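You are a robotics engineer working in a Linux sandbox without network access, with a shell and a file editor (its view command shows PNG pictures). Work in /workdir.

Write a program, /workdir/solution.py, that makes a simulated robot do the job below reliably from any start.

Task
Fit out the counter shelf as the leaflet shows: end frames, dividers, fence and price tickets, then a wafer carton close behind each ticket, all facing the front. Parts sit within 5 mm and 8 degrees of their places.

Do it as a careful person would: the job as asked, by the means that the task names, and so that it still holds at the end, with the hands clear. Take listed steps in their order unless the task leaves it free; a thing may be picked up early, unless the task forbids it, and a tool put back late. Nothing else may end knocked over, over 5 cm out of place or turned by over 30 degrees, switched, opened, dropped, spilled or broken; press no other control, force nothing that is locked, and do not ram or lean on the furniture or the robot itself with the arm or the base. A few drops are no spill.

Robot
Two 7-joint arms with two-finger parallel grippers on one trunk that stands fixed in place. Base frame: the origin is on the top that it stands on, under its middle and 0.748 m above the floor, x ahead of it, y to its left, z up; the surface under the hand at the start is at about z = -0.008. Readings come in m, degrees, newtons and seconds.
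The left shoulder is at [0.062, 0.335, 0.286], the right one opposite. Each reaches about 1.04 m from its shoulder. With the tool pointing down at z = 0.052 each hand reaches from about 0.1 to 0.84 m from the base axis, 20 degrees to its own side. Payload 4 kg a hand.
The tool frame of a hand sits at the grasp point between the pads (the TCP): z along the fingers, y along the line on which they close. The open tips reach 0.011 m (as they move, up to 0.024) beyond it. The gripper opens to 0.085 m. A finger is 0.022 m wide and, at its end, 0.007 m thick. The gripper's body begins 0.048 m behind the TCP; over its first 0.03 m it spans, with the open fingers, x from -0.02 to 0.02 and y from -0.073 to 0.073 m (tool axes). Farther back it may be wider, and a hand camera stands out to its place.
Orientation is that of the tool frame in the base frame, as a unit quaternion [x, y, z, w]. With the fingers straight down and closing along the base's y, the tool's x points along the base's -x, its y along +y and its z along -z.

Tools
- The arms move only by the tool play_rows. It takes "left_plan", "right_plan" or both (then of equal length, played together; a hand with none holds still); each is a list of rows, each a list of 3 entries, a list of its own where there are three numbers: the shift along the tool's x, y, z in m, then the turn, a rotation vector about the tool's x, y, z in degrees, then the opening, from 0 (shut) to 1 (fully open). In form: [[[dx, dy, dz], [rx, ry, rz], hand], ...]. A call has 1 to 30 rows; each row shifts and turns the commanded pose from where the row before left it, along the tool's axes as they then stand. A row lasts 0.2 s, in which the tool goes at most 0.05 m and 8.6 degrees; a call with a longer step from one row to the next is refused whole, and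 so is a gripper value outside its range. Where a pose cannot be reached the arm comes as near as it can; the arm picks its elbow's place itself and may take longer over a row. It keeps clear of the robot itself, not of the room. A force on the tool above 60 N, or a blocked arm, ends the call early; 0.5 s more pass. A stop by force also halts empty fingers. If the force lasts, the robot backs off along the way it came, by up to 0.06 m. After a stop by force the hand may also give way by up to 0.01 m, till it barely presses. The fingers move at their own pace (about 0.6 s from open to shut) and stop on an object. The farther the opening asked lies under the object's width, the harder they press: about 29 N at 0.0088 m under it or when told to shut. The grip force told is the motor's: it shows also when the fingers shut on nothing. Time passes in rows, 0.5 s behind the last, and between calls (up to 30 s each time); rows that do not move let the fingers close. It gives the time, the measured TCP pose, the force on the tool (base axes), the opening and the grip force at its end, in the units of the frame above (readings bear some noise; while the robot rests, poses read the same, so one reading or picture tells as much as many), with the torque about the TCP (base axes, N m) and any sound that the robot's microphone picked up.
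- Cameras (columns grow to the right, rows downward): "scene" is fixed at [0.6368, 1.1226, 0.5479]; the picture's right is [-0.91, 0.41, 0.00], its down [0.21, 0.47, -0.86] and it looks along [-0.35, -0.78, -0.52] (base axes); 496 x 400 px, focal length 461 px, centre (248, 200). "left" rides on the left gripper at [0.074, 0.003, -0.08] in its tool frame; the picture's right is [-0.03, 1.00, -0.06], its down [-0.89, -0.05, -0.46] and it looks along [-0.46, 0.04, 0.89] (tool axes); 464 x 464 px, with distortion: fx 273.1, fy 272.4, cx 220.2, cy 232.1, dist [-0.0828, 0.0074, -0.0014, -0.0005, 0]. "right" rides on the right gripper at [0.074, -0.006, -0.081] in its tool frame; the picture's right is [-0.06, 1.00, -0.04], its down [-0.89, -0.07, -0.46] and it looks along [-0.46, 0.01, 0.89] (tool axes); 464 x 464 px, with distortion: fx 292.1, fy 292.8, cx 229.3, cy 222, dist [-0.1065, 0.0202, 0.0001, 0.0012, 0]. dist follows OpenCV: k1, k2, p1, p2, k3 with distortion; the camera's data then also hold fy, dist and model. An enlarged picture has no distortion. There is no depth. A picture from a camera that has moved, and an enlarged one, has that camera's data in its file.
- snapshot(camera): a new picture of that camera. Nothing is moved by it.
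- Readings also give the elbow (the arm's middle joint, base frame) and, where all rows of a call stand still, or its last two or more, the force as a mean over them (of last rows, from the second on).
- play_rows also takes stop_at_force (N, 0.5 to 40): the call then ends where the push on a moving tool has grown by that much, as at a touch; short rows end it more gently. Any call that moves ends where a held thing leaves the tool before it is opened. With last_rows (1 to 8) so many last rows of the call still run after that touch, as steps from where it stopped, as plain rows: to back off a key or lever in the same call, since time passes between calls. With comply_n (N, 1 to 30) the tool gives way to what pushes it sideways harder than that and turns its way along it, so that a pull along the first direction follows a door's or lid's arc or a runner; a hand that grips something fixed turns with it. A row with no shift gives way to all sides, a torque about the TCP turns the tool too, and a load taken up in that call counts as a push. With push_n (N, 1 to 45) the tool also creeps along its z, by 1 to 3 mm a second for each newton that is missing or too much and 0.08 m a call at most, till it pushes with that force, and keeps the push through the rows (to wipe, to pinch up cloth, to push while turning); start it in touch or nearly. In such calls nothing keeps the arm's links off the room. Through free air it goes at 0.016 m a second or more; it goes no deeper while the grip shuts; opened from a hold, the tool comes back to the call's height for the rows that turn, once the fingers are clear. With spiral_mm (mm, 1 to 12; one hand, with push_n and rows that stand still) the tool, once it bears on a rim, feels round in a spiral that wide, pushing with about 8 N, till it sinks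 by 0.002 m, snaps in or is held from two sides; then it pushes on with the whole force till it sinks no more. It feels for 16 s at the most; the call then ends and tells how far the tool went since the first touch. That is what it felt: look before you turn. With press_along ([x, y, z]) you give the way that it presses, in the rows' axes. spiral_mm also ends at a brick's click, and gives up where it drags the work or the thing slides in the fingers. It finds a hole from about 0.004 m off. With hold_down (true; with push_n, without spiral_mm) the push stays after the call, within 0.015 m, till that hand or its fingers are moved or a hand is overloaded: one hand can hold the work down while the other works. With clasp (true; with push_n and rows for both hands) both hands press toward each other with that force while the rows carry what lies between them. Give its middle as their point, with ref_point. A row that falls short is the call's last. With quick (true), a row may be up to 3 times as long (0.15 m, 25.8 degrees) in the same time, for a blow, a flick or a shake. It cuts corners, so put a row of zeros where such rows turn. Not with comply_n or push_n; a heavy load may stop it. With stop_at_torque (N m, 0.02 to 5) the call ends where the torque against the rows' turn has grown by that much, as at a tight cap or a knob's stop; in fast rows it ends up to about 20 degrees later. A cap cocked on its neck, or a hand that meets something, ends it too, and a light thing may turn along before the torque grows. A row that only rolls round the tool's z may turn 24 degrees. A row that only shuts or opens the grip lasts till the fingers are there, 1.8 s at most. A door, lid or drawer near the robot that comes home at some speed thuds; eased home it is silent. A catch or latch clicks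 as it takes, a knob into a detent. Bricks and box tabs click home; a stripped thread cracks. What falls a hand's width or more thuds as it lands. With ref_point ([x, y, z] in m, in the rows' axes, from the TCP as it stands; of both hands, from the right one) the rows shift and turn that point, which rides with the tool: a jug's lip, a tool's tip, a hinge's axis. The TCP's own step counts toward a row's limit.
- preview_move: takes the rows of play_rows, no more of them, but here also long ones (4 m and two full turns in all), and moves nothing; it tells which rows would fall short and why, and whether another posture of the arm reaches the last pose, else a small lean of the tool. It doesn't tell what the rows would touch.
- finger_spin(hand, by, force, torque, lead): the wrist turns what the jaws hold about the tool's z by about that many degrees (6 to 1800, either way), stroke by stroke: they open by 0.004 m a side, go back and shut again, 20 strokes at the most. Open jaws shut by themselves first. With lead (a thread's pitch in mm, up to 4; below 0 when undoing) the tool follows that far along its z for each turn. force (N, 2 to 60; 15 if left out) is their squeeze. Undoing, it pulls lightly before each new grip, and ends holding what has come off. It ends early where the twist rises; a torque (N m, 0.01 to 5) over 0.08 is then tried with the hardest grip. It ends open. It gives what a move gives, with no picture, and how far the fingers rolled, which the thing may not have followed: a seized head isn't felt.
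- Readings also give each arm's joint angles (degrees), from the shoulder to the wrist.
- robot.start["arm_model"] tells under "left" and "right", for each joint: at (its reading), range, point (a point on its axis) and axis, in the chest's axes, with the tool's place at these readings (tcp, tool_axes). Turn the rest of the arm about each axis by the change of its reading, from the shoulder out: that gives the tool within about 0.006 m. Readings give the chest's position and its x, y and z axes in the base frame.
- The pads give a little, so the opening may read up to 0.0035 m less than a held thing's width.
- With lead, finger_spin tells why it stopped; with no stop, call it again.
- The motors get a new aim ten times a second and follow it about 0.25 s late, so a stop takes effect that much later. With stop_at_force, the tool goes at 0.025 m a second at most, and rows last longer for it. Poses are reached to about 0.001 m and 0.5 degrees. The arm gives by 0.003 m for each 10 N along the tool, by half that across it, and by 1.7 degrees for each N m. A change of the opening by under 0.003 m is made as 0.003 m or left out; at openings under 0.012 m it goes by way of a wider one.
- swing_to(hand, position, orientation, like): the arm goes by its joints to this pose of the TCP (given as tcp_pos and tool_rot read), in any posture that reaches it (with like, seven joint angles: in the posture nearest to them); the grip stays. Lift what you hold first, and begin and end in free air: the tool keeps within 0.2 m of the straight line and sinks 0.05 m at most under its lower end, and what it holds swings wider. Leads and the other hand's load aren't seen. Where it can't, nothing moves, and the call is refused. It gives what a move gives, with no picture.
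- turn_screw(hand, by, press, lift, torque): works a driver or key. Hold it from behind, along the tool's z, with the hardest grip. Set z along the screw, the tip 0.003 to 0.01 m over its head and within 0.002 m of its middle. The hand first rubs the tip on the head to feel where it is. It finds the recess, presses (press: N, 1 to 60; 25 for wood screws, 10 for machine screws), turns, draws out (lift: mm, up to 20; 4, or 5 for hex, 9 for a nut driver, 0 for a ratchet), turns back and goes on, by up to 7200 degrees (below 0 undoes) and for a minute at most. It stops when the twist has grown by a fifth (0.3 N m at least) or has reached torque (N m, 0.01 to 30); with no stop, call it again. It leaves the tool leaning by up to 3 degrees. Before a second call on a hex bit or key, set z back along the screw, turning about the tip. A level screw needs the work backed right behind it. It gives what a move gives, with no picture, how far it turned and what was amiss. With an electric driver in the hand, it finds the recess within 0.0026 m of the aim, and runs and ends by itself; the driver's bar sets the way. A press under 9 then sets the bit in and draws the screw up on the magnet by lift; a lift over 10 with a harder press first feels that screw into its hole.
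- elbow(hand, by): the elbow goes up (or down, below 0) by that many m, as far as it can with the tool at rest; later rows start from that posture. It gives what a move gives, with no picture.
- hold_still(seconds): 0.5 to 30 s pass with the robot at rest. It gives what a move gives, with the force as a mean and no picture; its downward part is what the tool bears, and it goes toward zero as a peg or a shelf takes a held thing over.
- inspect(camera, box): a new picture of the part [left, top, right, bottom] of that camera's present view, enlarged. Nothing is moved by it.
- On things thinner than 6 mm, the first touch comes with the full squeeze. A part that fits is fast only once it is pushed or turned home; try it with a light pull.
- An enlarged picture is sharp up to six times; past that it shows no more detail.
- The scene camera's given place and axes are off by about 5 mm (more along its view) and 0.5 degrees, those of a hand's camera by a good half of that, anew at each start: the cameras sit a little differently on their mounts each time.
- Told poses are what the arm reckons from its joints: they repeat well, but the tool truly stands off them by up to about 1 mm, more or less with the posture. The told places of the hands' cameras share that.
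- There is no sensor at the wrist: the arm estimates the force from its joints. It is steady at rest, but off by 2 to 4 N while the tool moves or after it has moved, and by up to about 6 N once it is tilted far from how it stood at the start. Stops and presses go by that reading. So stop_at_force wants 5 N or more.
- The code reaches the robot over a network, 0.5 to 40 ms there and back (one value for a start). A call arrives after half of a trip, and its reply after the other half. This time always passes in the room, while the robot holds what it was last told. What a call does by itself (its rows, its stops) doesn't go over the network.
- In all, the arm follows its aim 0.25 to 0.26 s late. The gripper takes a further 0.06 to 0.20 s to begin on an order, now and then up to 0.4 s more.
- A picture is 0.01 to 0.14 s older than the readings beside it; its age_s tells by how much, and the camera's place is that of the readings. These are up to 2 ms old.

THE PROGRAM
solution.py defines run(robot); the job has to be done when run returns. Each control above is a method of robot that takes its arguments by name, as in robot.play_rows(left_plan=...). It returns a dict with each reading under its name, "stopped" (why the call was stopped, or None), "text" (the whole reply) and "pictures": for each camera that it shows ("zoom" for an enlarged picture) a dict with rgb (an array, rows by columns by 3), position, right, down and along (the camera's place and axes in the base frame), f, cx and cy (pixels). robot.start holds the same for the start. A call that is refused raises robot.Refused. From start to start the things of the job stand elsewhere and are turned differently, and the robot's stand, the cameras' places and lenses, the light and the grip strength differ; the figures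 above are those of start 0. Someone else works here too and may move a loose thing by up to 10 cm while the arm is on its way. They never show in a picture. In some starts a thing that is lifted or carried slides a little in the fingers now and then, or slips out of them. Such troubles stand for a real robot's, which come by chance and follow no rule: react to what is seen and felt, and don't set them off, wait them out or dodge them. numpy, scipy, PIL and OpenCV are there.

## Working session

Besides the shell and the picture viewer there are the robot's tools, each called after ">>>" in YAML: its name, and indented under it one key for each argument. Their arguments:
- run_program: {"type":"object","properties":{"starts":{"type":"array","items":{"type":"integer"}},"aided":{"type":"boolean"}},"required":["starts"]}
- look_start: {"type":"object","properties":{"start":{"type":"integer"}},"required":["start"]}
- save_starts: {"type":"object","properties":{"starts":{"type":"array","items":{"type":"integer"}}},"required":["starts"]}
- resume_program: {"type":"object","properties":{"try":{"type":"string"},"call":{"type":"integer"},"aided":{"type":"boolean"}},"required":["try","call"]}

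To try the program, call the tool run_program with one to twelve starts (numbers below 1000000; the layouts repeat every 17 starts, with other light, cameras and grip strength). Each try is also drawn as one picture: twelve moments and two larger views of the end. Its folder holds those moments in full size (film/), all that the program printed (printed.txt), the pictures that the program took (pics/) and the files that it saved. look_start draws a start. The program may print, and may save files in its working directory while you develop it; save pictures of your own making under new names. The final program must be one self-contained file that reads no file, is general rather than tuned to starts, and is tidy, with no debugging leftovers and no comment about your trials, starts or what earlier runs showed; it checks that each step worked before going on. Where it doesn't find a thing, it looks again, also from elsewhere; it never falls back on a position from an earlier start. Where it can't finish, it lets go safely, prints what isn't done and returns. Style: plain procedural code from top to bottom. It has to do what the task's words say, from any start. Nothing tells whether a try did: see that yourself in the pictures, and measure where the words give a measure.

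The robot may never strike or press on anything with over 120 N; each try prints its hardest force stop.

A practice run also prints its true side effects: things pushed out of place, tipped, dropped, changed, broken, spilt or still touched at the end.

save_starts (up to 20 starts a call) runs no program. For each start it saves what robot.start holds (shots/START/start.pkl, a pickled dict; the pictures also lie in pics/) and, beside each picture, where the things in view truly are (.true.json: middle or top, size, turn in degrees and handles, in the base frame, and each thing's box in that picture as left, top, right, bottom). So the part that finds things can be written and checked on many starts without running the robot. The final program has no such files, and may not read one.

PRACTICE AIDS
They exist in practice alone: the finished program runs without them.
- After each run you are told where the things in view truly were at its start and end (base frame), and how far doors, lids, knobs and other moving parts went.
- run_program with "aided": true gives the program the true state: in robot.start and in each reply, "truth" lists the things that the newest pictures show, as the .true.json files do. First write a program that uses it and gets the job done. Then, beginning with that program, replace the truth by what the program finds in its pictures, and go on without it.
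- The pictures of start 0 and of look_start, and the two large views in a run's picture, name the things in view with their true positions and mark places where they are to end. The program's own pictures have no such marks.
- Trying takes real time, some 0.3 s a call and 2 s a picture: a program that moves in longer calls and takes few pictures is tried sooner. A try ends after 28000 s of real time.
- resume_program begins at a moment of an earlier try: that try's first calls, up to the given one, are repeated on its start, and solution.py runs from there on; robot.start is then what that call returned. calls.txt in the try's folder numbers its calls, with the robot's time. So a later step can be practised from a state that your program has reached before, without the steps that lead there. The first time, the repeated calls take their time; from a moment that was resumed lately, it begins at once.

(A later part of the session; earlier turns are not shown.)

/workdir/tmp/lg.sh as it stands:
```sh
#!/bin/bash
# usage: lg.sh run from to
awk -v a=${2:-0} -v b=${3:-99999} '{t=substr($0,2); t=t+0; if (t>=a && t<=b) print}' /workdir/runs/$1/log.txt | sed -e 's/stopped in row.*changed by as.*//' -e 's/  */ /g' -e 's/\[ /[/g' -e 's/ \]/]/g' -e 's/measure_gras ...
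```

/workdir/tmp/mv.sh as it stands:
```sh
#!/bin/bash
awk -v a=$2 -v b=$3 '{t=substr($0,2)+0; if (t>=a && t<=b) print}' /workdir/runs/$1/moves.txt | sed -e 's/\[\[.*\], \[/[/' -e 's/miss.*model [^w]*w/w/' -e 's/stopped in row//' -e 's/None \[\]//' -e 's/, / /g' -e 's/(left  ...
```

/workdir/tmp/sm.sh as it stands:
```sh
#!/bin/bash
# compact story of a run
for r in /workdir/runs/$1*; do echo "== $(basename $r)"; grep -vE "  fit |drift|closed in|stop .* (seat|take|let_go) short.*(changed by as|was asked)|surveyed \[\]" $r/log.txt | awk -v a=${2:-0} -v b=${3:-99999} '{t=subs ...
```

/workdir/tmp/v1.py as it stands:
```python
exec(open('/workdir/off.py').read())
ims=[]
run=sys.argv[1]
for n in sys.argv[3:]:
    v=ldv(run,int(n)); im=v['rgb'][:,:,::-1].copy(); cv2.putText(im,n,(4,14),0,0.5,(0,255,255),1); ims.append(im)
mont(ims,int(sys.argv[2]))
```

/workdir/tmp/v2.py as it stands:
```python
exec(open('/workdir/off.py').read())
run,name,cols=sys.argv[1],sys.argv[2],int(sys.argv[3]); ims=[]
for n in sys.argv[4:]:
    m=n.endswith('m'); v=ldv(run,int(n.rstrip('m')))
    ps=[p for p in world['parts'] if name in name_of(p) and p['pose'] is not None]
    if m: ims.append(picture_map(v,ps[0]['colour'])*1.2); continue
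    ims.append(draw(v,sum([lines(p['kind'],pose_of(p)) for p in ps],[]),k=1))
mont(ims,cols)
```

```bash
cd /workdir; tmp/sm.sh 025_start107 380; tmp/sm.sh 025_start108 380
```

```text
== 025_start107
396v78 examine greenC ;420v81 take greenC ;454v82 !it does not come along.;454v82 examine greenC ;472v85 search_for greenC ;497v91 examine greenC ;522v94 take greenC ;(R -25 15 8 d0.028 w0.0639);551v95 hand_over greenC R [103 47 159];560v95 !the R hand has no clear way.;560v95 hand_over greenC R [202 78 239];595v98 !it cannot be made out in the fingers.;595v98 hand_over greenC R [92 78 239];624v101 take greenC R;(L 90 59 0 d0.02 w0.0639);655v102 set_down greenC L [-42 72 32];682v110 take purpleC ;(L -132 -0 0 d0.028 w0.0319);711v111 set_down purpleC L [-125 72 32];736v119 slide 0.09;762v119 slid 0.0897;762v119 survey insert;790v125 take purpleT ;(R 48 0 -0 d0.013 w0.0032);812v126 set_down purpleT R [125 -58 9];818v126 INJECT drop at row 3 of 9 [124 -58 91];819v126 !dropped.;819v126 !SLIP;819v126 search_for purpleT ;843v132 examine purpleT ;862v135 take purpleT ;862v135 !no hand can get at it.;862v135 examine purpleT ;882v138 take purpleT ;882v138 !no hand can get at it.;882v138 examine purpleT ;904v141 take purpleT ;904v141 !no hand can get at it.;904v141 examine purpleT ;929v144 take purpleT ;929v144 !no hand can get at it.;929v144 examine purpleT ;954v147 take purpleT ;954v147 !no hand can get at it.;954v147 examine purpleT ;979v150 take purpleT ;979v150 !no hand can get at it.;979v150 examine purpleT ;1003v153 take purpleT ;1003v153 !no hand can get at it.;1003v153 take greenT ;(R 48 -20 -1 d0.017 w0.0032);1030v154 set_down greenT R [42 -58 9];1056v162 take redT ;(L -132 0 -0 d0.017 w0.0032);1089v163 set_down redT L [-125 -58 9];1116v171 take yellowT ;(L -132 10 -1 d0.017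 w0.0032);1148v172 set_down yellowT L [-42 -58 9];1154v172 INJECT drop at row 13 of 20 [-42 -56 108];1155v172 !dropped.;1155v172 !SLIP;1155v172 search_for yellowT ;1202v178 examine yellowT ;1228v181 take yellowT ;(L 139 13 -0 d0.0 w0.0639);1252v182 hand_over yellowT L [49 35 191];1273v185 take yellowT L;(R -22 -5 39 d0.017 w0.0032);1291v186 set_down yellowT R [-42 -58 9];1318v194 slide 0;1344v194 stop R slide_insert the force on the tool changed by as mu;1347v194 PRINT Held up: the delivery insert did not slide.;1347v194 slide 0;1359v194 stop R slide_insert the force on the tool changed by as muc;1362v194 PRINT Held up: the delivery insert did not slide.;1362v194 slide 0;1374v194 stop R slide_insert the force on the tool changed by as muc;1378v194 PRINT Held up: the delivery insert did not slide.;1378v194 take fence ;(L -30 -0 1 d0.028 w0.0043);1398v195 set_down fence L [0 -26 32];1402v195 INJECT drop at row 9 of 20 [-100 -24 172];1403v195 !dropped.;1403v195 !SLIP;1403v195 search_for fence ;1430v201 examine fence ;1459v204 take fence ;(L -1 10 -3 d0.0 w0.0370);1483v205 hand_over fence L [-73 56 189];1507v208 take fence L;(R 151 1 -49 d0.028 w0.0043);1527v209 set_down fence R [0 -26 32];1557v217 examine fence ;1582v220 search_for fence ;1621v226 examine fence ;1665v229 take fence ;1677v230 !it is not where it was.;1677v230 examine fence ;1698v233 take fence ;(L 43 1 3 d0.0 w0.0036);1720v234 hand_over fence L [47 25 277];1733v234 !the L hand has no clear way.;1733v234 hand_over fence L [157 25 277];1733v234 !the L hand has no clear way.;1733v234 hand_over fence L [31 44 279];1761v237 take fence L;(R 38 -32 61 d0.028 w0.0043);1779v238 set_down fence R [0 -26 32];1786v238 !the R hand has no clear way.;1786v238 set_down fence R [0 -26 32];1790v238 !the R hand has no clear way.;1790v238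 set_down fence R [0 -26 32];1793v238 !the R hand has no clear way.;1793v238 set_down fence R [0 -26 32];1797v238 !the R hand has no clear way.;1797v238 lay_aside fence R;1803v238 stop R lay_aside the arm was blocked (upper arm on some;1803v238 Traceback (most recent call last):;1803v238 END;
== 025_start108
384v76 take purpleC ;(R 46 -20 -0 d0.028 w0.0310);407v77 set_down purpleC R [40 70 31];414v77 INJECT drop at row 6 of 14 [73 66 172];415v77 !dropped.;415v78 !SLIP;415v78 search_for purpleC ;458v84 examine purpleC ;486v87 take purpleC ;(L 56 3 6 d0.028 w0.0310);517v88 hand_over purpleC L [8 19 267];542v91 take purpleC L;(R -105 49 -0 d0.028 w0.0310);570v92 set_down purpleC R [40 70 31];593v93 !it has swung round in the fingers.;593v93 hand_over purpleC R [27 15 167];623v96 take purpleC R;(L 91 7 1 d0.028 w0.0310);646v97 hand_over purpleC L [41 50 148];673v100 take purpleC L;(R 45 -36 -0 d0.02 w0.0310);694v101 set_down purpleC R [40 70 31];718v109 take redC ;(R 45 -0 0 d0.028 w0.0310);739v110 set_down redC R [121 70 31];763v118 slide 0.09;786v118 slid 0.0894;786v118 survey insert;826v124 take purpleT ;(R -134 -0 -1 d0.017 w0.0031);848v125 set_down purpleT R [121 -56 8];855v125 INJECT drop at row 6 of 35 [312 65 134];856v125 !dropped.;856v125 !SLIP;856v125 search_for purpleT ;881v131 examine purpleT ;902v134 take purpleT ;(R 138 -0 -0 d0.0 w0.0620);919v135 hand_over purpleT R [189 43 194];950v138 take purpleT R;(L 148 1 46 d0.017 w0.0031);965v139 set_down purpleT L [121 -56 8];992v147 take greenT ;(L -134 36 -2 d0.017 w0.0031);1018v148 set_down greenT L [40 -56 8];1040v156 take redT ;(L -134 20 -1 d0.017 w0.0031);1061v157 set_down redT L [-121 -56 8];1083v165 take yellowT ;(L -134 28 0 d0.017 w0.0031);1110v166 set_down yellowT L [-40 -56 8];1115v166 INJECT drop at row 13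 of 35 [110 -6 192];1116v166 !dropped.;1116v166 !SLIP;1116v166 search_for yellowT ;1144v172 examine yellowT ;1161v175 take yellowT ;(R 113 0 0 d0.017 w0.0031);1177v176 hand_over yellowT R [152 45 272];1201v179 take yellowT R;(L 60 0 -0 d0.017 w0.0031);1216v180 hand_over yellowT L [166 49 264];1242v183 take yellowT L;(R 60 -37 0 d0.017 w0.0031);1257v184 set_down yellowT R [-40 -56 8];1280v192 slide 0;1305v192 slid -0.0004;1305v192 take fence ;(L -43 0 1 d0.028 w0.0041);1326v193 set_down fence L [0 -25 31];1330v193 INJECT drop at row 6 of 21 [-222 2 152];1331v193 !dropped.;1331v193 !SLIP;1331v193 search_for fence ;1363v199 examine fence ;1390v202 take fence ;(L -20 -0 0 d0.0 w0.0359);1405v203 hand_over fence L [-163 26 191];1426v206 take fence L;(R -0 0 45 d0.028 w0.0041);1441v207 set_down fence R [0 -25 31];1466v215 take redC ;(L -136 -0 -0 d0.028 w0.0310);1493v216 set_down redC L [-121 3 31];1525v224 take yellowC ;(L 47 0 0 d0.028 w0.0310);1551v225 set_down yellowC L [-40 3 31];1558v225 INJECT drop at row 2 of 18 [240 113 192];1559v225 !dropped.;1559v226 !SLIP;1559v226 search_for yellowC ;1589v232 examine yellowC ;1610v235 take yellowC ;(L 46 16 -0 d0.028 w0.0310);1637v236 set_down yellowC L [-40 3 31];1663v244 take greenC ;1680v245 !it is not where it was.;1680v245 examine greenC ;1699v248 take greenC ;(L -140 0 -0 d0.028 w0.0310);1732v249 set_down greenC L [40 3 31];1755v255 SHELF GONE 2;1785v263 take purpleC ;(L 45 10 0 d0.028 w0.0310);1810v264 set_down purpleC L [121 3 31];1841v272 PRINT The shelf is fitted out.;1841v272 END;
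```

```bash
cd /workdir; tmp/sm.sh 025_start106 380 | sed -E 's/([0-9v]+ take [a-zTC]+ ;[0-9v]+ !no hand can get at it.;[0-9v]+ examine [a-zTC]+ ;){2,}/NOHAND*;/g'; tmp/sm.sh 025_start109 380 | sed -E 's/([0-9v]+ take [a-zTC]+ ;[0-9v]+ !no hand can get at it.;[0-9v]+ examine [a-zTC]+ ;){2,}/NOHAND*;/g'
```

```text
== 025_start106
402v78 examine redC ;461v81 take redC ;498v82 !it does not come along.;498v82 examine redC ;515v85 search_for redC ;540v91 examine redC ;588v94 take redC ;(R -49 6 0 d0.02 w0.0593);616v95 hand_over redC R [220 67 178];643v98 take redC R;(L 44 72 -1 d0.028 w0.0593);669v100 !SLIP;669v100 search_for redC ;701v106 examine redC ;737v109 take redC ;767v110 !the fingers did not get hold of it.;767v110 examine redC ;783v113 take redC ;810v114 !the fingers did not get hold of it.;810v114 examine redC ;836v117 take redC ;867v118 !the fingers did not get hold of it.;867v118 examine redC ;886v121 take redC ;913v122 !the fingers did not get hold of it.;913v122 examine redC ;935v125 take redC ;966v126 !the fingers did not get hold of it.;966v126 examine redC ;988v129 take redC ;1020v130 !the fingers did not get hold of it.;1020v130 take purpleC ;1036v131 !it is not where it was.;1036v131 examine purpleC ;1054v134 survey insert;1080v140 surveyed ['redC'];1080v140 take purpleC ;(R 39 -20 0 d0.028 w0.0297);1108v141 set_down purpleC R [39 67 30];1132v149 slide 0.09;1157v149 slid 0.0897;1157v149 survey insert;1185v155 surveyed ['redC'];1185v155 take purpleT ;(L -140 20 0 d0.017 w0.0030);1217v156 set_down purpleT L [116 -53 8];1239v164 take greenT ;(L -139 36 -2 d0.013 w0.0030);1266v165 set_down greenT L [39 -53 8];1270v165 INJECT drop at row 6 of 33 [223 48 171];1271v165 !dropped.;1271v165 !SLIP;1271v165 search_for greenT ;1306v171 examine greenT ;NOHAND*;1446v192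 take greenT ;1446v192 !no hand can get at it.;1446v192 take redT ;(L -139 20 -1 d0.017 w0.0030);1471v193 set_down redT L [-116 -53 8];1493v201 take yellowT ;(L -139 0 -2 d0.017 w0.0030);1522v202 set_down yellowT L [-39 -53 8];1528v202 INJECT drop at row 16 of 33 [98 21 171];1529v202 !dropped.;1529v202 !SLIP;1529v202 search_for yellowT ;1568v208 examine yellowT ;NOHAND*;1712v229 take yellowT ;1712v229 !no hand can get at it.;1712v229 slide 0;1740v229 slid -0.0006;1740v229 take fence ;(L -61 0 2 d0.028 w0.0040);1759v230 set_down fence L [-0 -24 30];1765v230 INJECT drop at row 18 of 21 [1 -24 72];1766v230 !dropped.;1766v230 !SLIP;1766v230 search_for fence ;1794v236 examine fence ;1829v239 search_for fence ;1853v245 examine fence ;1888v248 examine redC ;1903v251 search_for redC ;1945v257 examine redC ;NOHAND*;2030v269 take redC ;2044v270 !it is not where it was.;2044v270 examine redC ;2061v273 take redC ;2083v274 stop R <genexpr> the held thing L the tool;2083v274 !the R hand was stopped (the held thing L the tool;2083v275 hand_over redC R [87 104 277];2111v278 !it cannot be made out in the fingers.;2111v279 !SLIP;2111v279 take yellowC ;(L -140 -0 0 d0.028 w0.0297);2142v280 set_down yellowC L [-39 2 30];2169v288 take greenC ;(L -138 -0 0 d0.028 w0.0297);2197v289 set_down greenC L [39 2 30];2205v289 INJECT drop at row 11 of 30 [205 107 172];2206v289 !dropped.;2206v290 !SLIP;2206v290 search_for greenC ;2234v296 examine greenC ;2268v299 take greenC ;2292v300 !the fingers did not get hold of it.;2292v300 examine greenC ;2301v301 Traceback (most recent call last):;2301v301 END;
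== 025_start109
(R 43 0 -0 d0.028 w0.0297);380v71 set_down redC R [116 67 30];385v71 INJECT drop at row 3 of 15 [286 -31 155];387v71 !dropped.;387v72 !SLIP;387v72 search_for redC ;426v78 examine redC ;448v81 take redC ;(R 43 -0 0 d0.028 w0.0297);467v82 set_down redC R [39 67 30];491v90 take yellowC ;(R 43 0 0 d0.028 w0.0297);514v91 set_down yellowC R [116 67 30];538v99 slide 0.09;561v99 slid 0.0894;561v99 survey insert;588v105 take purpleT ;(R -137 -0 -2 d0.017 w0.0030);611v106 set_down purpleT R [116 -54 8];638v114 take greenT ;(R 44 10 4 d0.017 w0.0030);658v115 set_down greenT R [39 -54 8];668v115 INJECT drop at row 27 of 39 [156 -78 161];669v115 !dropped.;669v115 !SLIP;669v115 search_for greenT ;697v121 examine greenT ;722v124 take greenT ;(R -136 29 -0 d0.0 w0.0595);743v125 hand_over greenT R [187 45 193];766v128 take greenT R;(L 133 1 42 d0.017 w0.0030);781v129 set_down greenT L [39 -54 8];813v137 take redT ;(R 44 28 -0 d0.017 w0.0030);837v138 set_down redT R [-116 -54 8];866v146 take yellowT ;(L 44 -0 0 d0.017 w0.0030);891v147 set_down yellowT L [-39 -54 8];897v147 INJECT drop at row 12 of 33 [168 -48 152];898v147 !dropped.;898v147 !SLIP;898v147 search_for yellowT ;931v153 examine yellowT ;965v156 take yellowT ;(L -133 14 -0 d0.0 w0.0595);989v157 hand_over yellowT L [162 36 191];1018v160 take yellowT L;(R -11 -2 40 d0.017 w0.0030);1032v161 set_down yellowT R [-39 -54 8];1057v169 slide 0;1081v169 slid -0.0002;1081v169 take fence ;(L -34 0 2 d0.028 w0.0040);1101v170 set_down fence L [0 -24 30];1106v170 INJECT drop at row 11 of 20 [-30 -22 153];1108v170 !dropped.;1108v170 !SLIP;1108v170 search_for fence ;1141v176 examine fence ;1166v179 take fence ;(L -41 -3 0 d0.0 w0.0344);1183v180 hand_over fence L [40 56 189];1209v183 take fence L;(R 116 -13 -45 d0.028 w0.0040);1230v184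 set_down fence R [0 -24 30];1259v192 examine fence ;1285v195 search_for fence ;1593v231 !it was not found.;1593v231 search_for fence ;1698v243 examine fence ;1749v246 take fence ;(L 47 -13 30 d0.0 w0.0034);1779v247 hand_over fence L [-65 29 195];1803v250 take fence L;1817v251 !the fingers did not get hold of it.;1817v251 hand_over fence L [-69 34 275];1845v254 take fence L;(R -25 9 22 d0.0 w0.0344);1859v255 hand_over fence R [-32 60 269];1894v258 take fence R;(L 0 12 -57 d0.028 w0.0040);1912v259 set_down fence L [0 -24 30];1939v267 take redC ;(L -133 0 -0 d0.028 w0.0297);1973v268 set_down redC L [-116 2 30];2003v276 take yellowC ;2022v277 !it is not where it was.;2022v277 examine yellowC ;2043v280 search_for yellowC ;2069v286 examine yellowC ;2091v289 take yellowC ;(L -43 15 -0 d0.028 w0.0595);2123v290 set_down yellowC L [39 67 30];2147v298 take yellowC ;(L -133 -0 0 d0.028 w0.0297);2182v299 set_down yellowC L [-39 2 30];2210v307 take greenC ;(L -137 0 0 d0.028 w0.0297);2238v308 set_down greenC L [39 2 30];2255v311 SHELF GONE 2;2292v322 take purpleC ;2300v322 Traceback (most recent call last):;2300v322 END;
```

```bash
cd /workdir; tmp/lg.sh 025_start107 345 456; tmp/mv.sh 025_start107 365 397 | sed -e 's/\[\[*0.* w / w /'; grep -h -A1 "closed in" runs/025*/log.txt | grep -E "closed|took|come" | sed -e 's/.*closed in \([0-9.]*\) s, under/|/' -e 's/, read//' -e 's/, F//' -e 's/.*took \(.\).*\/0.0\(.\)[0-9.]* /\1\2→/' -e 's/.*come.*/NO/' | tr '\n' ' '
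```

```text
[350.3 v71] fit take m 1.00 s 1.00 [-0.2 -0.4 -0.] [0. -0. 0.1] TRUE [0.9 0.6 1.2] yaw 0 tilt 0/0
[361.4 v71] closed in 6.9 s, under 1.0, read 0.3, F 1.8
[363.3 v71] took right [49. 0. 0.] depth 0.028 w 0.0316/0.0319 1.7
[363.3 v71] set_down green carton right [125. 72. 32.]
[368.4 v71] INJECT drop at row 4 of 12 [172. 46. 172.]
[369.5 v71] PRINT The green carton: dropped.
[369.5 v72] fit mg m 0.24 s 0.38 [1.7 -0. 10.7] [-0.1 6.3 -0.1] TRUE [-54.6 13.9 -171.3] yaw -5 tilt 25/6
[369.5 v72] PRINT The green carton slipped out of the fingers.
[369.5 v72] search_for green carton 
[396.3 v78] fit fs:search_for m 0.11 s 0.94 [2.1 4.9 0.3] [0. -0. 1.] TRUE [1.6 -26.9 13.9] yaw -6 tilt 25/0
[396.3 v78] fit fs:search_for m 0.00 s 0.37 [-0.2 0.6 0.] [-0. -0. -0.1] TRUE [201.5 -39.8 -13.8] yaw 174 tilt 25/0
[396.3 v78] fit fs:search_for m 0.00 s 0.88 [-2.3 0.8 0.] [0. -0. -0.3] TRUE [123.4 9.7 -25.8] yaw -179 tilt 2/0
[396.3 v78] examine green carton 
[420.6 v81] fit examine m 0.93 s 1.00 [0.4 -0.6 0.3] [0.4 -0.2 0.1] TRUE [-0.5 0.3 0.1] yaw 0 tilt 25/25
[420.6 v81] fit fl:examine m 0.30 s 0.92 [-1.6 -1.7 3.] [-0. -0. 1.5] TRUE [1.2 1.9 -3.] yaw -4 tilt 25/0
[420.6 v81] take green carton 
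[437.2 v82] fit take m 1.00 s 1.00 [0.5 0.1 -0.5] [0. 0. -0.2] TRUE [-1. 0.2 0.5] yaw 0 tilt 25/25
[443.0 v82] closed in 2.2 s, under 0.6, read -0.0, F 2.7
[450.3 v82] stop left take short [9.2 -9.2 -16.1] F [-1.1, -1.2, 0.2] 
[454.1 v82] PRINT The green carton: it does not come along.
[454.1 v82] examine green carton 
[369.5 v71] r  w 0.0304 0.0 F [0.8 -0.2 1.6] 
[370.9 v72] r  w 0.0852 0.0 F [0.9 -0.4 1.6] 
[372.8 v72] r  w 0.0852 0.0 F [-0.7 0.6 1.0] 
[376.7 v73] r  w 0.0852 0.0 F [-0.1 -1.4 2.0] 
[382.6 v74] r  w 0.0852 0.2 F [0.3 0.4 1.2] 
[386.4 v75] r  w 0.0852 0.1 F [0.1 1.7 1.3] 
[391.3 v76] r  w 0.0852 0.2 F [0.0 0.4 1.6] 
[395.3 v77] r  w 0.0852 0.1 F [-1.1 -0.4 1.5] 
| 1.0 0.5 1.8 r2→1.8 | 0.6 -0.4 2.0 NO | 1.4 0.4 2.4 r5→2.7 | 1.4 0.4 1.7 l5→0.0 | 0.6 -3.8 8.5 | 0.6 -3.5 8.3 | 0.6 -3.0 6.5 | 0.6 -3.0 6.4 | 0.6 -3.0 6.8 | 0.6 -3.0 7.0 | 1.0 0.5 1.8 r2→1.9 | 0.6 1.0 4.3 | 0.8 0.5 2.1 l2→1.4 | 1.0 0.5 2.0 l2→1.8 | 1.0 0.3 1.8 r3→1.7 | 0.6 -0.0 2.7 | 1.4 0.3 2.1 r6→1.4 | 1.6 0.7 2.1 l6→2.7 | 0.8 0.3 1.9 l3→2.2 | 0.6 0.1 1.7 r3→1.2 | 1.0 0.1 1.8 l3→1.7 | 0.8 0.6 2.1 r3→1.6 | 0.8 0.1 2.0 l3→2.7 | 0.8 0.1 1.7 r3→1.7 | 0.8 0.1 1.8 r3→1.8 | 0.6 0.1 1.8 l3→1.4 | 0.8 0.1 2.2 l3→1.5 | 1.0 0.1 2.1 l3→3.0 | 1.2 0.1 2.2 l3→2.9 | 0.8 0.1 3.2 l3→3.1 | 0.8 0.1 1.8 r2→1.5 | 0.8 0.1 1.9 r2→1.8 | 1.0 0.1 2.3 r2→1.7 | 1.2 0.1 1.7 l2→1.7 | 1.2 0.2 1.8 l5→2.1 | 0.8 0.1 1.7 l2→2.3 | 0.8 0.1 2.0 l2→1.6 
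```

```bash
cd /workdir; tmp/lg.sh 025_start107 1507 1590; tmp/lg.sh 025_start109 1230 1290;  grep -E "^\[180[0-9]" runs/025_start107/moves.txt | cut -c1-330; python3 tmp/v2.py 025_start107 "fence" 4 210 213 216 217 218 219 220 233; python3 -c "
import cv2; a=cv2.imread('/workdir/tmp/a.png'); cv2.imwrite('/workdir/tmp/a.png',cv2.resize(a,None,fx=.85,fy=.85,interpolation=cv2.INTER_AREA))"
```

```text
[1507.4 v208] fit mg m 0.82 s 0.62 [1.1 -0.3 -0.8] [4.4 -0.2 0.1] TRUE [39.2 1. 25.1] yaw 179 tilt 129/53
[1507.4 v208] take fence left
[1517.9 v209] fit take m 0.99 s 0.66 [-0.1 0.6 -0.1] [-0.4 0. -0.3] TRUE [39.2 0.4 25.2] yaw 179 tilt 129/52
[1527.0 v209] took right [151. 1. -49.] depth 0.028 w 0.0041/0.0043 23.3
[1527.0 v209] set_down fence right [0. -26. 32.]
[1547.3 v210] fit mg m 0.85 s 0.71 [0.3 0.3 0.9] [0.4 0.4 0.1] TRUE [38.8 -0.3 25.] yaw -179 tilt 179/1
[1547.3 v212] drift [1, 3] (([-0.2, -0.3]), 0.04)
[1551.6 v213] fit mg m 0.89 s 0.34 [0.2 0.1 -1.7] [-0.1 -0.8 -0.2] TRUE [39.1 0.7 27.2] yaw -179 tilt 179/1
[1551.6 v215] drift [0, 2] None
[1557.0 v217] fit fs:set_down m 0.40 s 0.57 [1.8 1.9 -1.1] [-1.8 -0. -0.] TRUE [34.7 -1.8 -10.7] yaw 174 tilt 119/2
[1557.0 v217] examine fence 
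[1582.5 v220] fit examine m 0.38 s 0.79 [-7. -2.9 -5.7] [1.2 1.1 -1.3] TRUE [43.6 3.6 -5.2] yaw 175 tilt 119/2
[1582.5 v220] fit fs:examine m 0.34 s 0.79 [-0.9 2. -0.6] [-3.9 0. 0.4] TRUE [44.1 2.4 -10.9] yaw 175 tilt 119/4
[1582.5 v220] search_for fence 
[1230.3 v184] took right [116. -13. -45.] depth 0.028 w 0.0040/0.0040 22.0
[1230.3 v184] set_down fence right [0. -24. 30.]
[1250.1 v185] fit mg m 0.93 s 0.70 [1.4 -0. -0.] [0.1 0. -0.1] TRUE [-0. 0.2 23.7] yaw -179 tilt 180/0
[1250.1 v187] drift [1, 2] None
[1254.3 v188] fit mg m 0.83 s 0.56 [0.1 0.1 -0.4] [0. -0.7 0.1] TRUE [-0.5 -0.2 24.3] yaw -179 tilt 180/1
[1254.3 v190] drift [0, 1] None
[1259.0 v192] fit fs:set_down m 0.48 s 0.73 [0.5 1.7 0.6] [0.3 0. 0.6] TRUE [-0.8 13.3 -7.2] yaw 179 tilt 90/0
[1259.0 v192] examine fence 
[1285.1 v195] fit examine m 0.39 s 0.78 [1.3 2.5 -8.4] [-4.1 0. 0.8] TRUE [-1.6 12.4 2.8] yaw 179 tilt 90/4
[1285.1 v195] fit fs:examine m 0.43 s 0.78 [-0.6 -3.7 -1.8] [-0.1 0. -0.] TRUE [-1. 15.4 -4.7] yaw 179 tilt 90/0
[1285.1 v195] search_for fence 
[1803.7 v238] r [[0.305, 0.286, 0.059, 38.03, -31.824, 60.507]] miss [  33.  -105.5  -49.5] q [12.5, 71.1, -71.5, 109.8, -22.1, -22.4, 17.1] model None w 0.0044 23.8 F [5.8, -7.1, 0.8] stopped in row 26 (right hand): the arm was blocked (upper arm on something outside); the  []
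```

View /workdir/tmp/a.png

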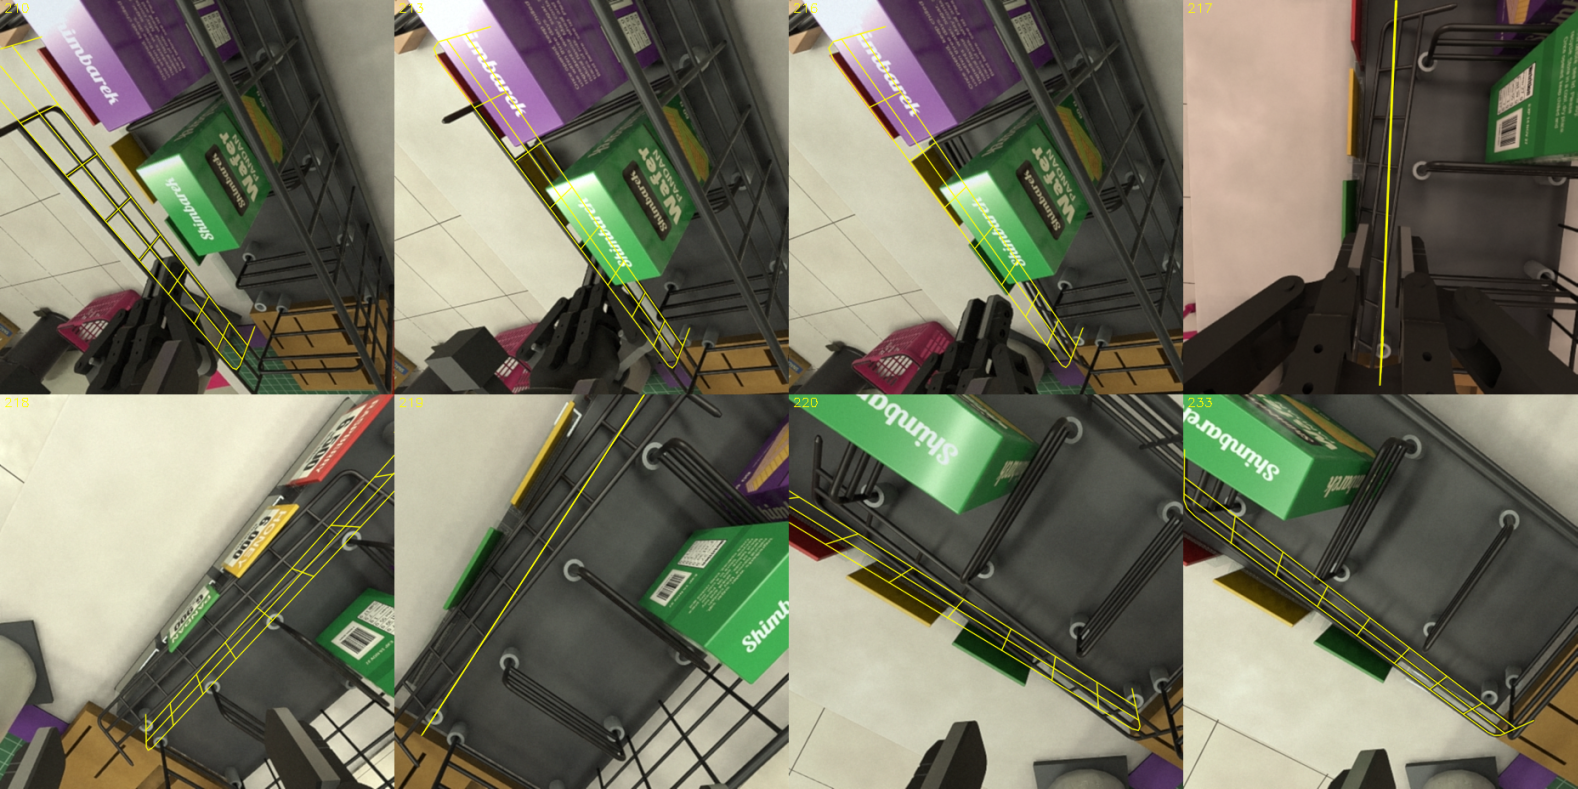

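```bash
cd /workdir; tmp/lg.sh 025_start106 455 770 | grep -E "fit (exam|fl|take|mg)|closed|stop"; tmp/mv.sh 025_start106 485 499 | sed -e 's/\[\[*0.* w / w /' | tr '\n' ' '; tmp/mv.sh 025_start106 660 670 | sed -e 's/\[\[*0.* w / w /'| tr '\n' ' '; python3 tmp/v1.py 025_start108 2 254 255; cp tmp/a.png tmp/b.png;  python3 tmp/v1.py 025_start109 2 310 311; cp tmp/a.png tmp/c.png; python3 tmp/v2.py 025_start106 "red carton" 4 82 99 108 110; python3 -c "
import cv2,numpy as np
a,b,c=[cv2.imread('/workdir/tmp/%s.png'%k) for k in 'abc']; cv2.imwrite('/workdir/tmp/a.png',cv2.resize(np.vstack([np.hstack([b,c]),a]),None,fx=.8,fy=.8,interpolation=cv2.INTER_AREA))"
```

```text
[461.2 v81] fit examine m 0.89 s 1.00 [-0.2 -0.2 -0.5] [-0.3 -0. 0.3] TRUE [-0.8 0.3 0.7] yaw 0 tilt 21/20
[461.2 v81] fit fl:examine m 0.53 s 1.00 [3. -4.2 -2.8] [0. 0. -1.2] TRUE [-3.8 4.1 3.6] yaw 2 tilt 21/0
[479.7 v82] fit take m 1.00 s 0.88 [-0.3 0.2 -2.] [-0. 0. -0.3] TRUE [-0.5 0.1 2.7] yaw 0 tilt 21/20
[486.2 v82] closed in 2.3 s, under 0.6, read -0.4, F 2.0
[515.9 v85] fit examine m 0.26 s 0.97 [1.4 8.4 0.2] [-8.8 2.9 5.6] TRUE [-10.1 -51.4 -0.6] yaw -5 tilt 0/12
[515.9 v85] fit fl:examine m 0.22 s 0.83 [4.3 4.9 -2.9] [-0. -0. -2.8] TRUE [-4.9 45.2 -21.3] yaw -3 tilt 56/0
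[588.0 v94] fit examine m 0.90 s 0.94 [-0.2 0.9 1.6] [3.7 0.2 2.4] TRUE [-0.2 -0.1 -0.2] yaw 0 tilt 56/124
[588.0 v94] fit fl:examine m 0.52 s 1.00 [-0.8 -3.8 -9.5] [-0. 2.8 -0.] TRUE [0.2 3.9 9.3] yaw -2 tilt 56/90
[598.7 v95] fit take m 1.00 s 1.00 [-0.5 -0.3 -0.] [0. 0.1 0.] TRUE [0.3 0.3 -0.2] yaw 0 tilt 56/124
[611.6 v95] closed in 9.0 s, under 1.4, read 0.4, F 2.4
[643.7 v98] fit mg m 0.91 s 0.61 [-0.1 -16.4 -4.] [33.1 -0. -1.] TRUE [0.1 2.2 -0.7] yaw 0 tilt 88/92
[652.3 v99] fit take m 0.00 s 0.00 [0. 0. 0.] [0. 0. -0.] TRUE [0.2 1.2 -0.6] yaw 0 tilt 88/92
[665.3 v99] closed in 9.0 s, under 1.4, read 0.4, F 1.7
[669.8 v100] fit mg m 0.00 s 0.00 [0. 0. 0.] [-0. -0. 0.] TRUE [20.3 -133.1 -14.4] yaw -14 tilt 146/92
[737.4 v109] fit examine m 0.72 s 0.85 [-0.5 2.3 -2.] [-3.4 0.7 -1.3] TRUE [0.8 -4.9 -0.1] yaw 0 tilt 146/150
[737.4 v109] fit fl:examine m 0.42 s 0.97 [-1.3 13.9 3.9] [0. -0. 1.5] TRUE [1.5 -18.1 -6.4] yaw 1 tilt 146/180
[756.5 v110] fit take m 0.83 s 0.88 [-0.8 -0.3 0.6] [-0. 0. 0.9] TRUE [1.5 -4.6 -0.7] yaw 0 tilt 146/150
[763.2 v110] closed in 2.7 s, under 0.6, read -3.8, F 8.5
[485.1 v82] l  w 0.0637 0.1 F [0.2 1.7 -0.1]  [486.2 v82] l  w 0.0597 2.0 F [0.2 1.7 -0.4]  [489.1 v82] l  w 0.0589 1.0 F [0.7 1.5 -2.0]  [490.8 v82] l  w 0.0591 0.7 F [0.6 1.8 -0.3]  [494.1 v82] l  w 0.0591 1.6 F [1.0 1.5 0.5]  [495.3 v82] l  w 0.0691 0.0 F [1.1 1.7 -0.5]  [498.2 v82] l  w 0.0691 0.0 F [1.2 0.6 -1.0]  [660.8 v99] l  w 0.0589 1.1 F [2.5 2.7 -1.1]  [661.9 v99] l  w 0.064 0.0 F [1.8 3.1 -1.3]  [663.0 v99] l  w 0.0591 0.2 F [2.4 2.9 -1.2]  [664.2 v99] l  w 0.0632 0.0 F [1.9 3.2 -1.2]  [665.3 v99] l  w 0.0589 1.7 F [2.4 3.1 -1.0]  [667.2 v99] r  w 0.0697 0.2 F [0.1 -0.9 0.8]  [669.8 v99] r  w 0.0697 0.1 F [0.7 -0.2 -0.6]  
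```

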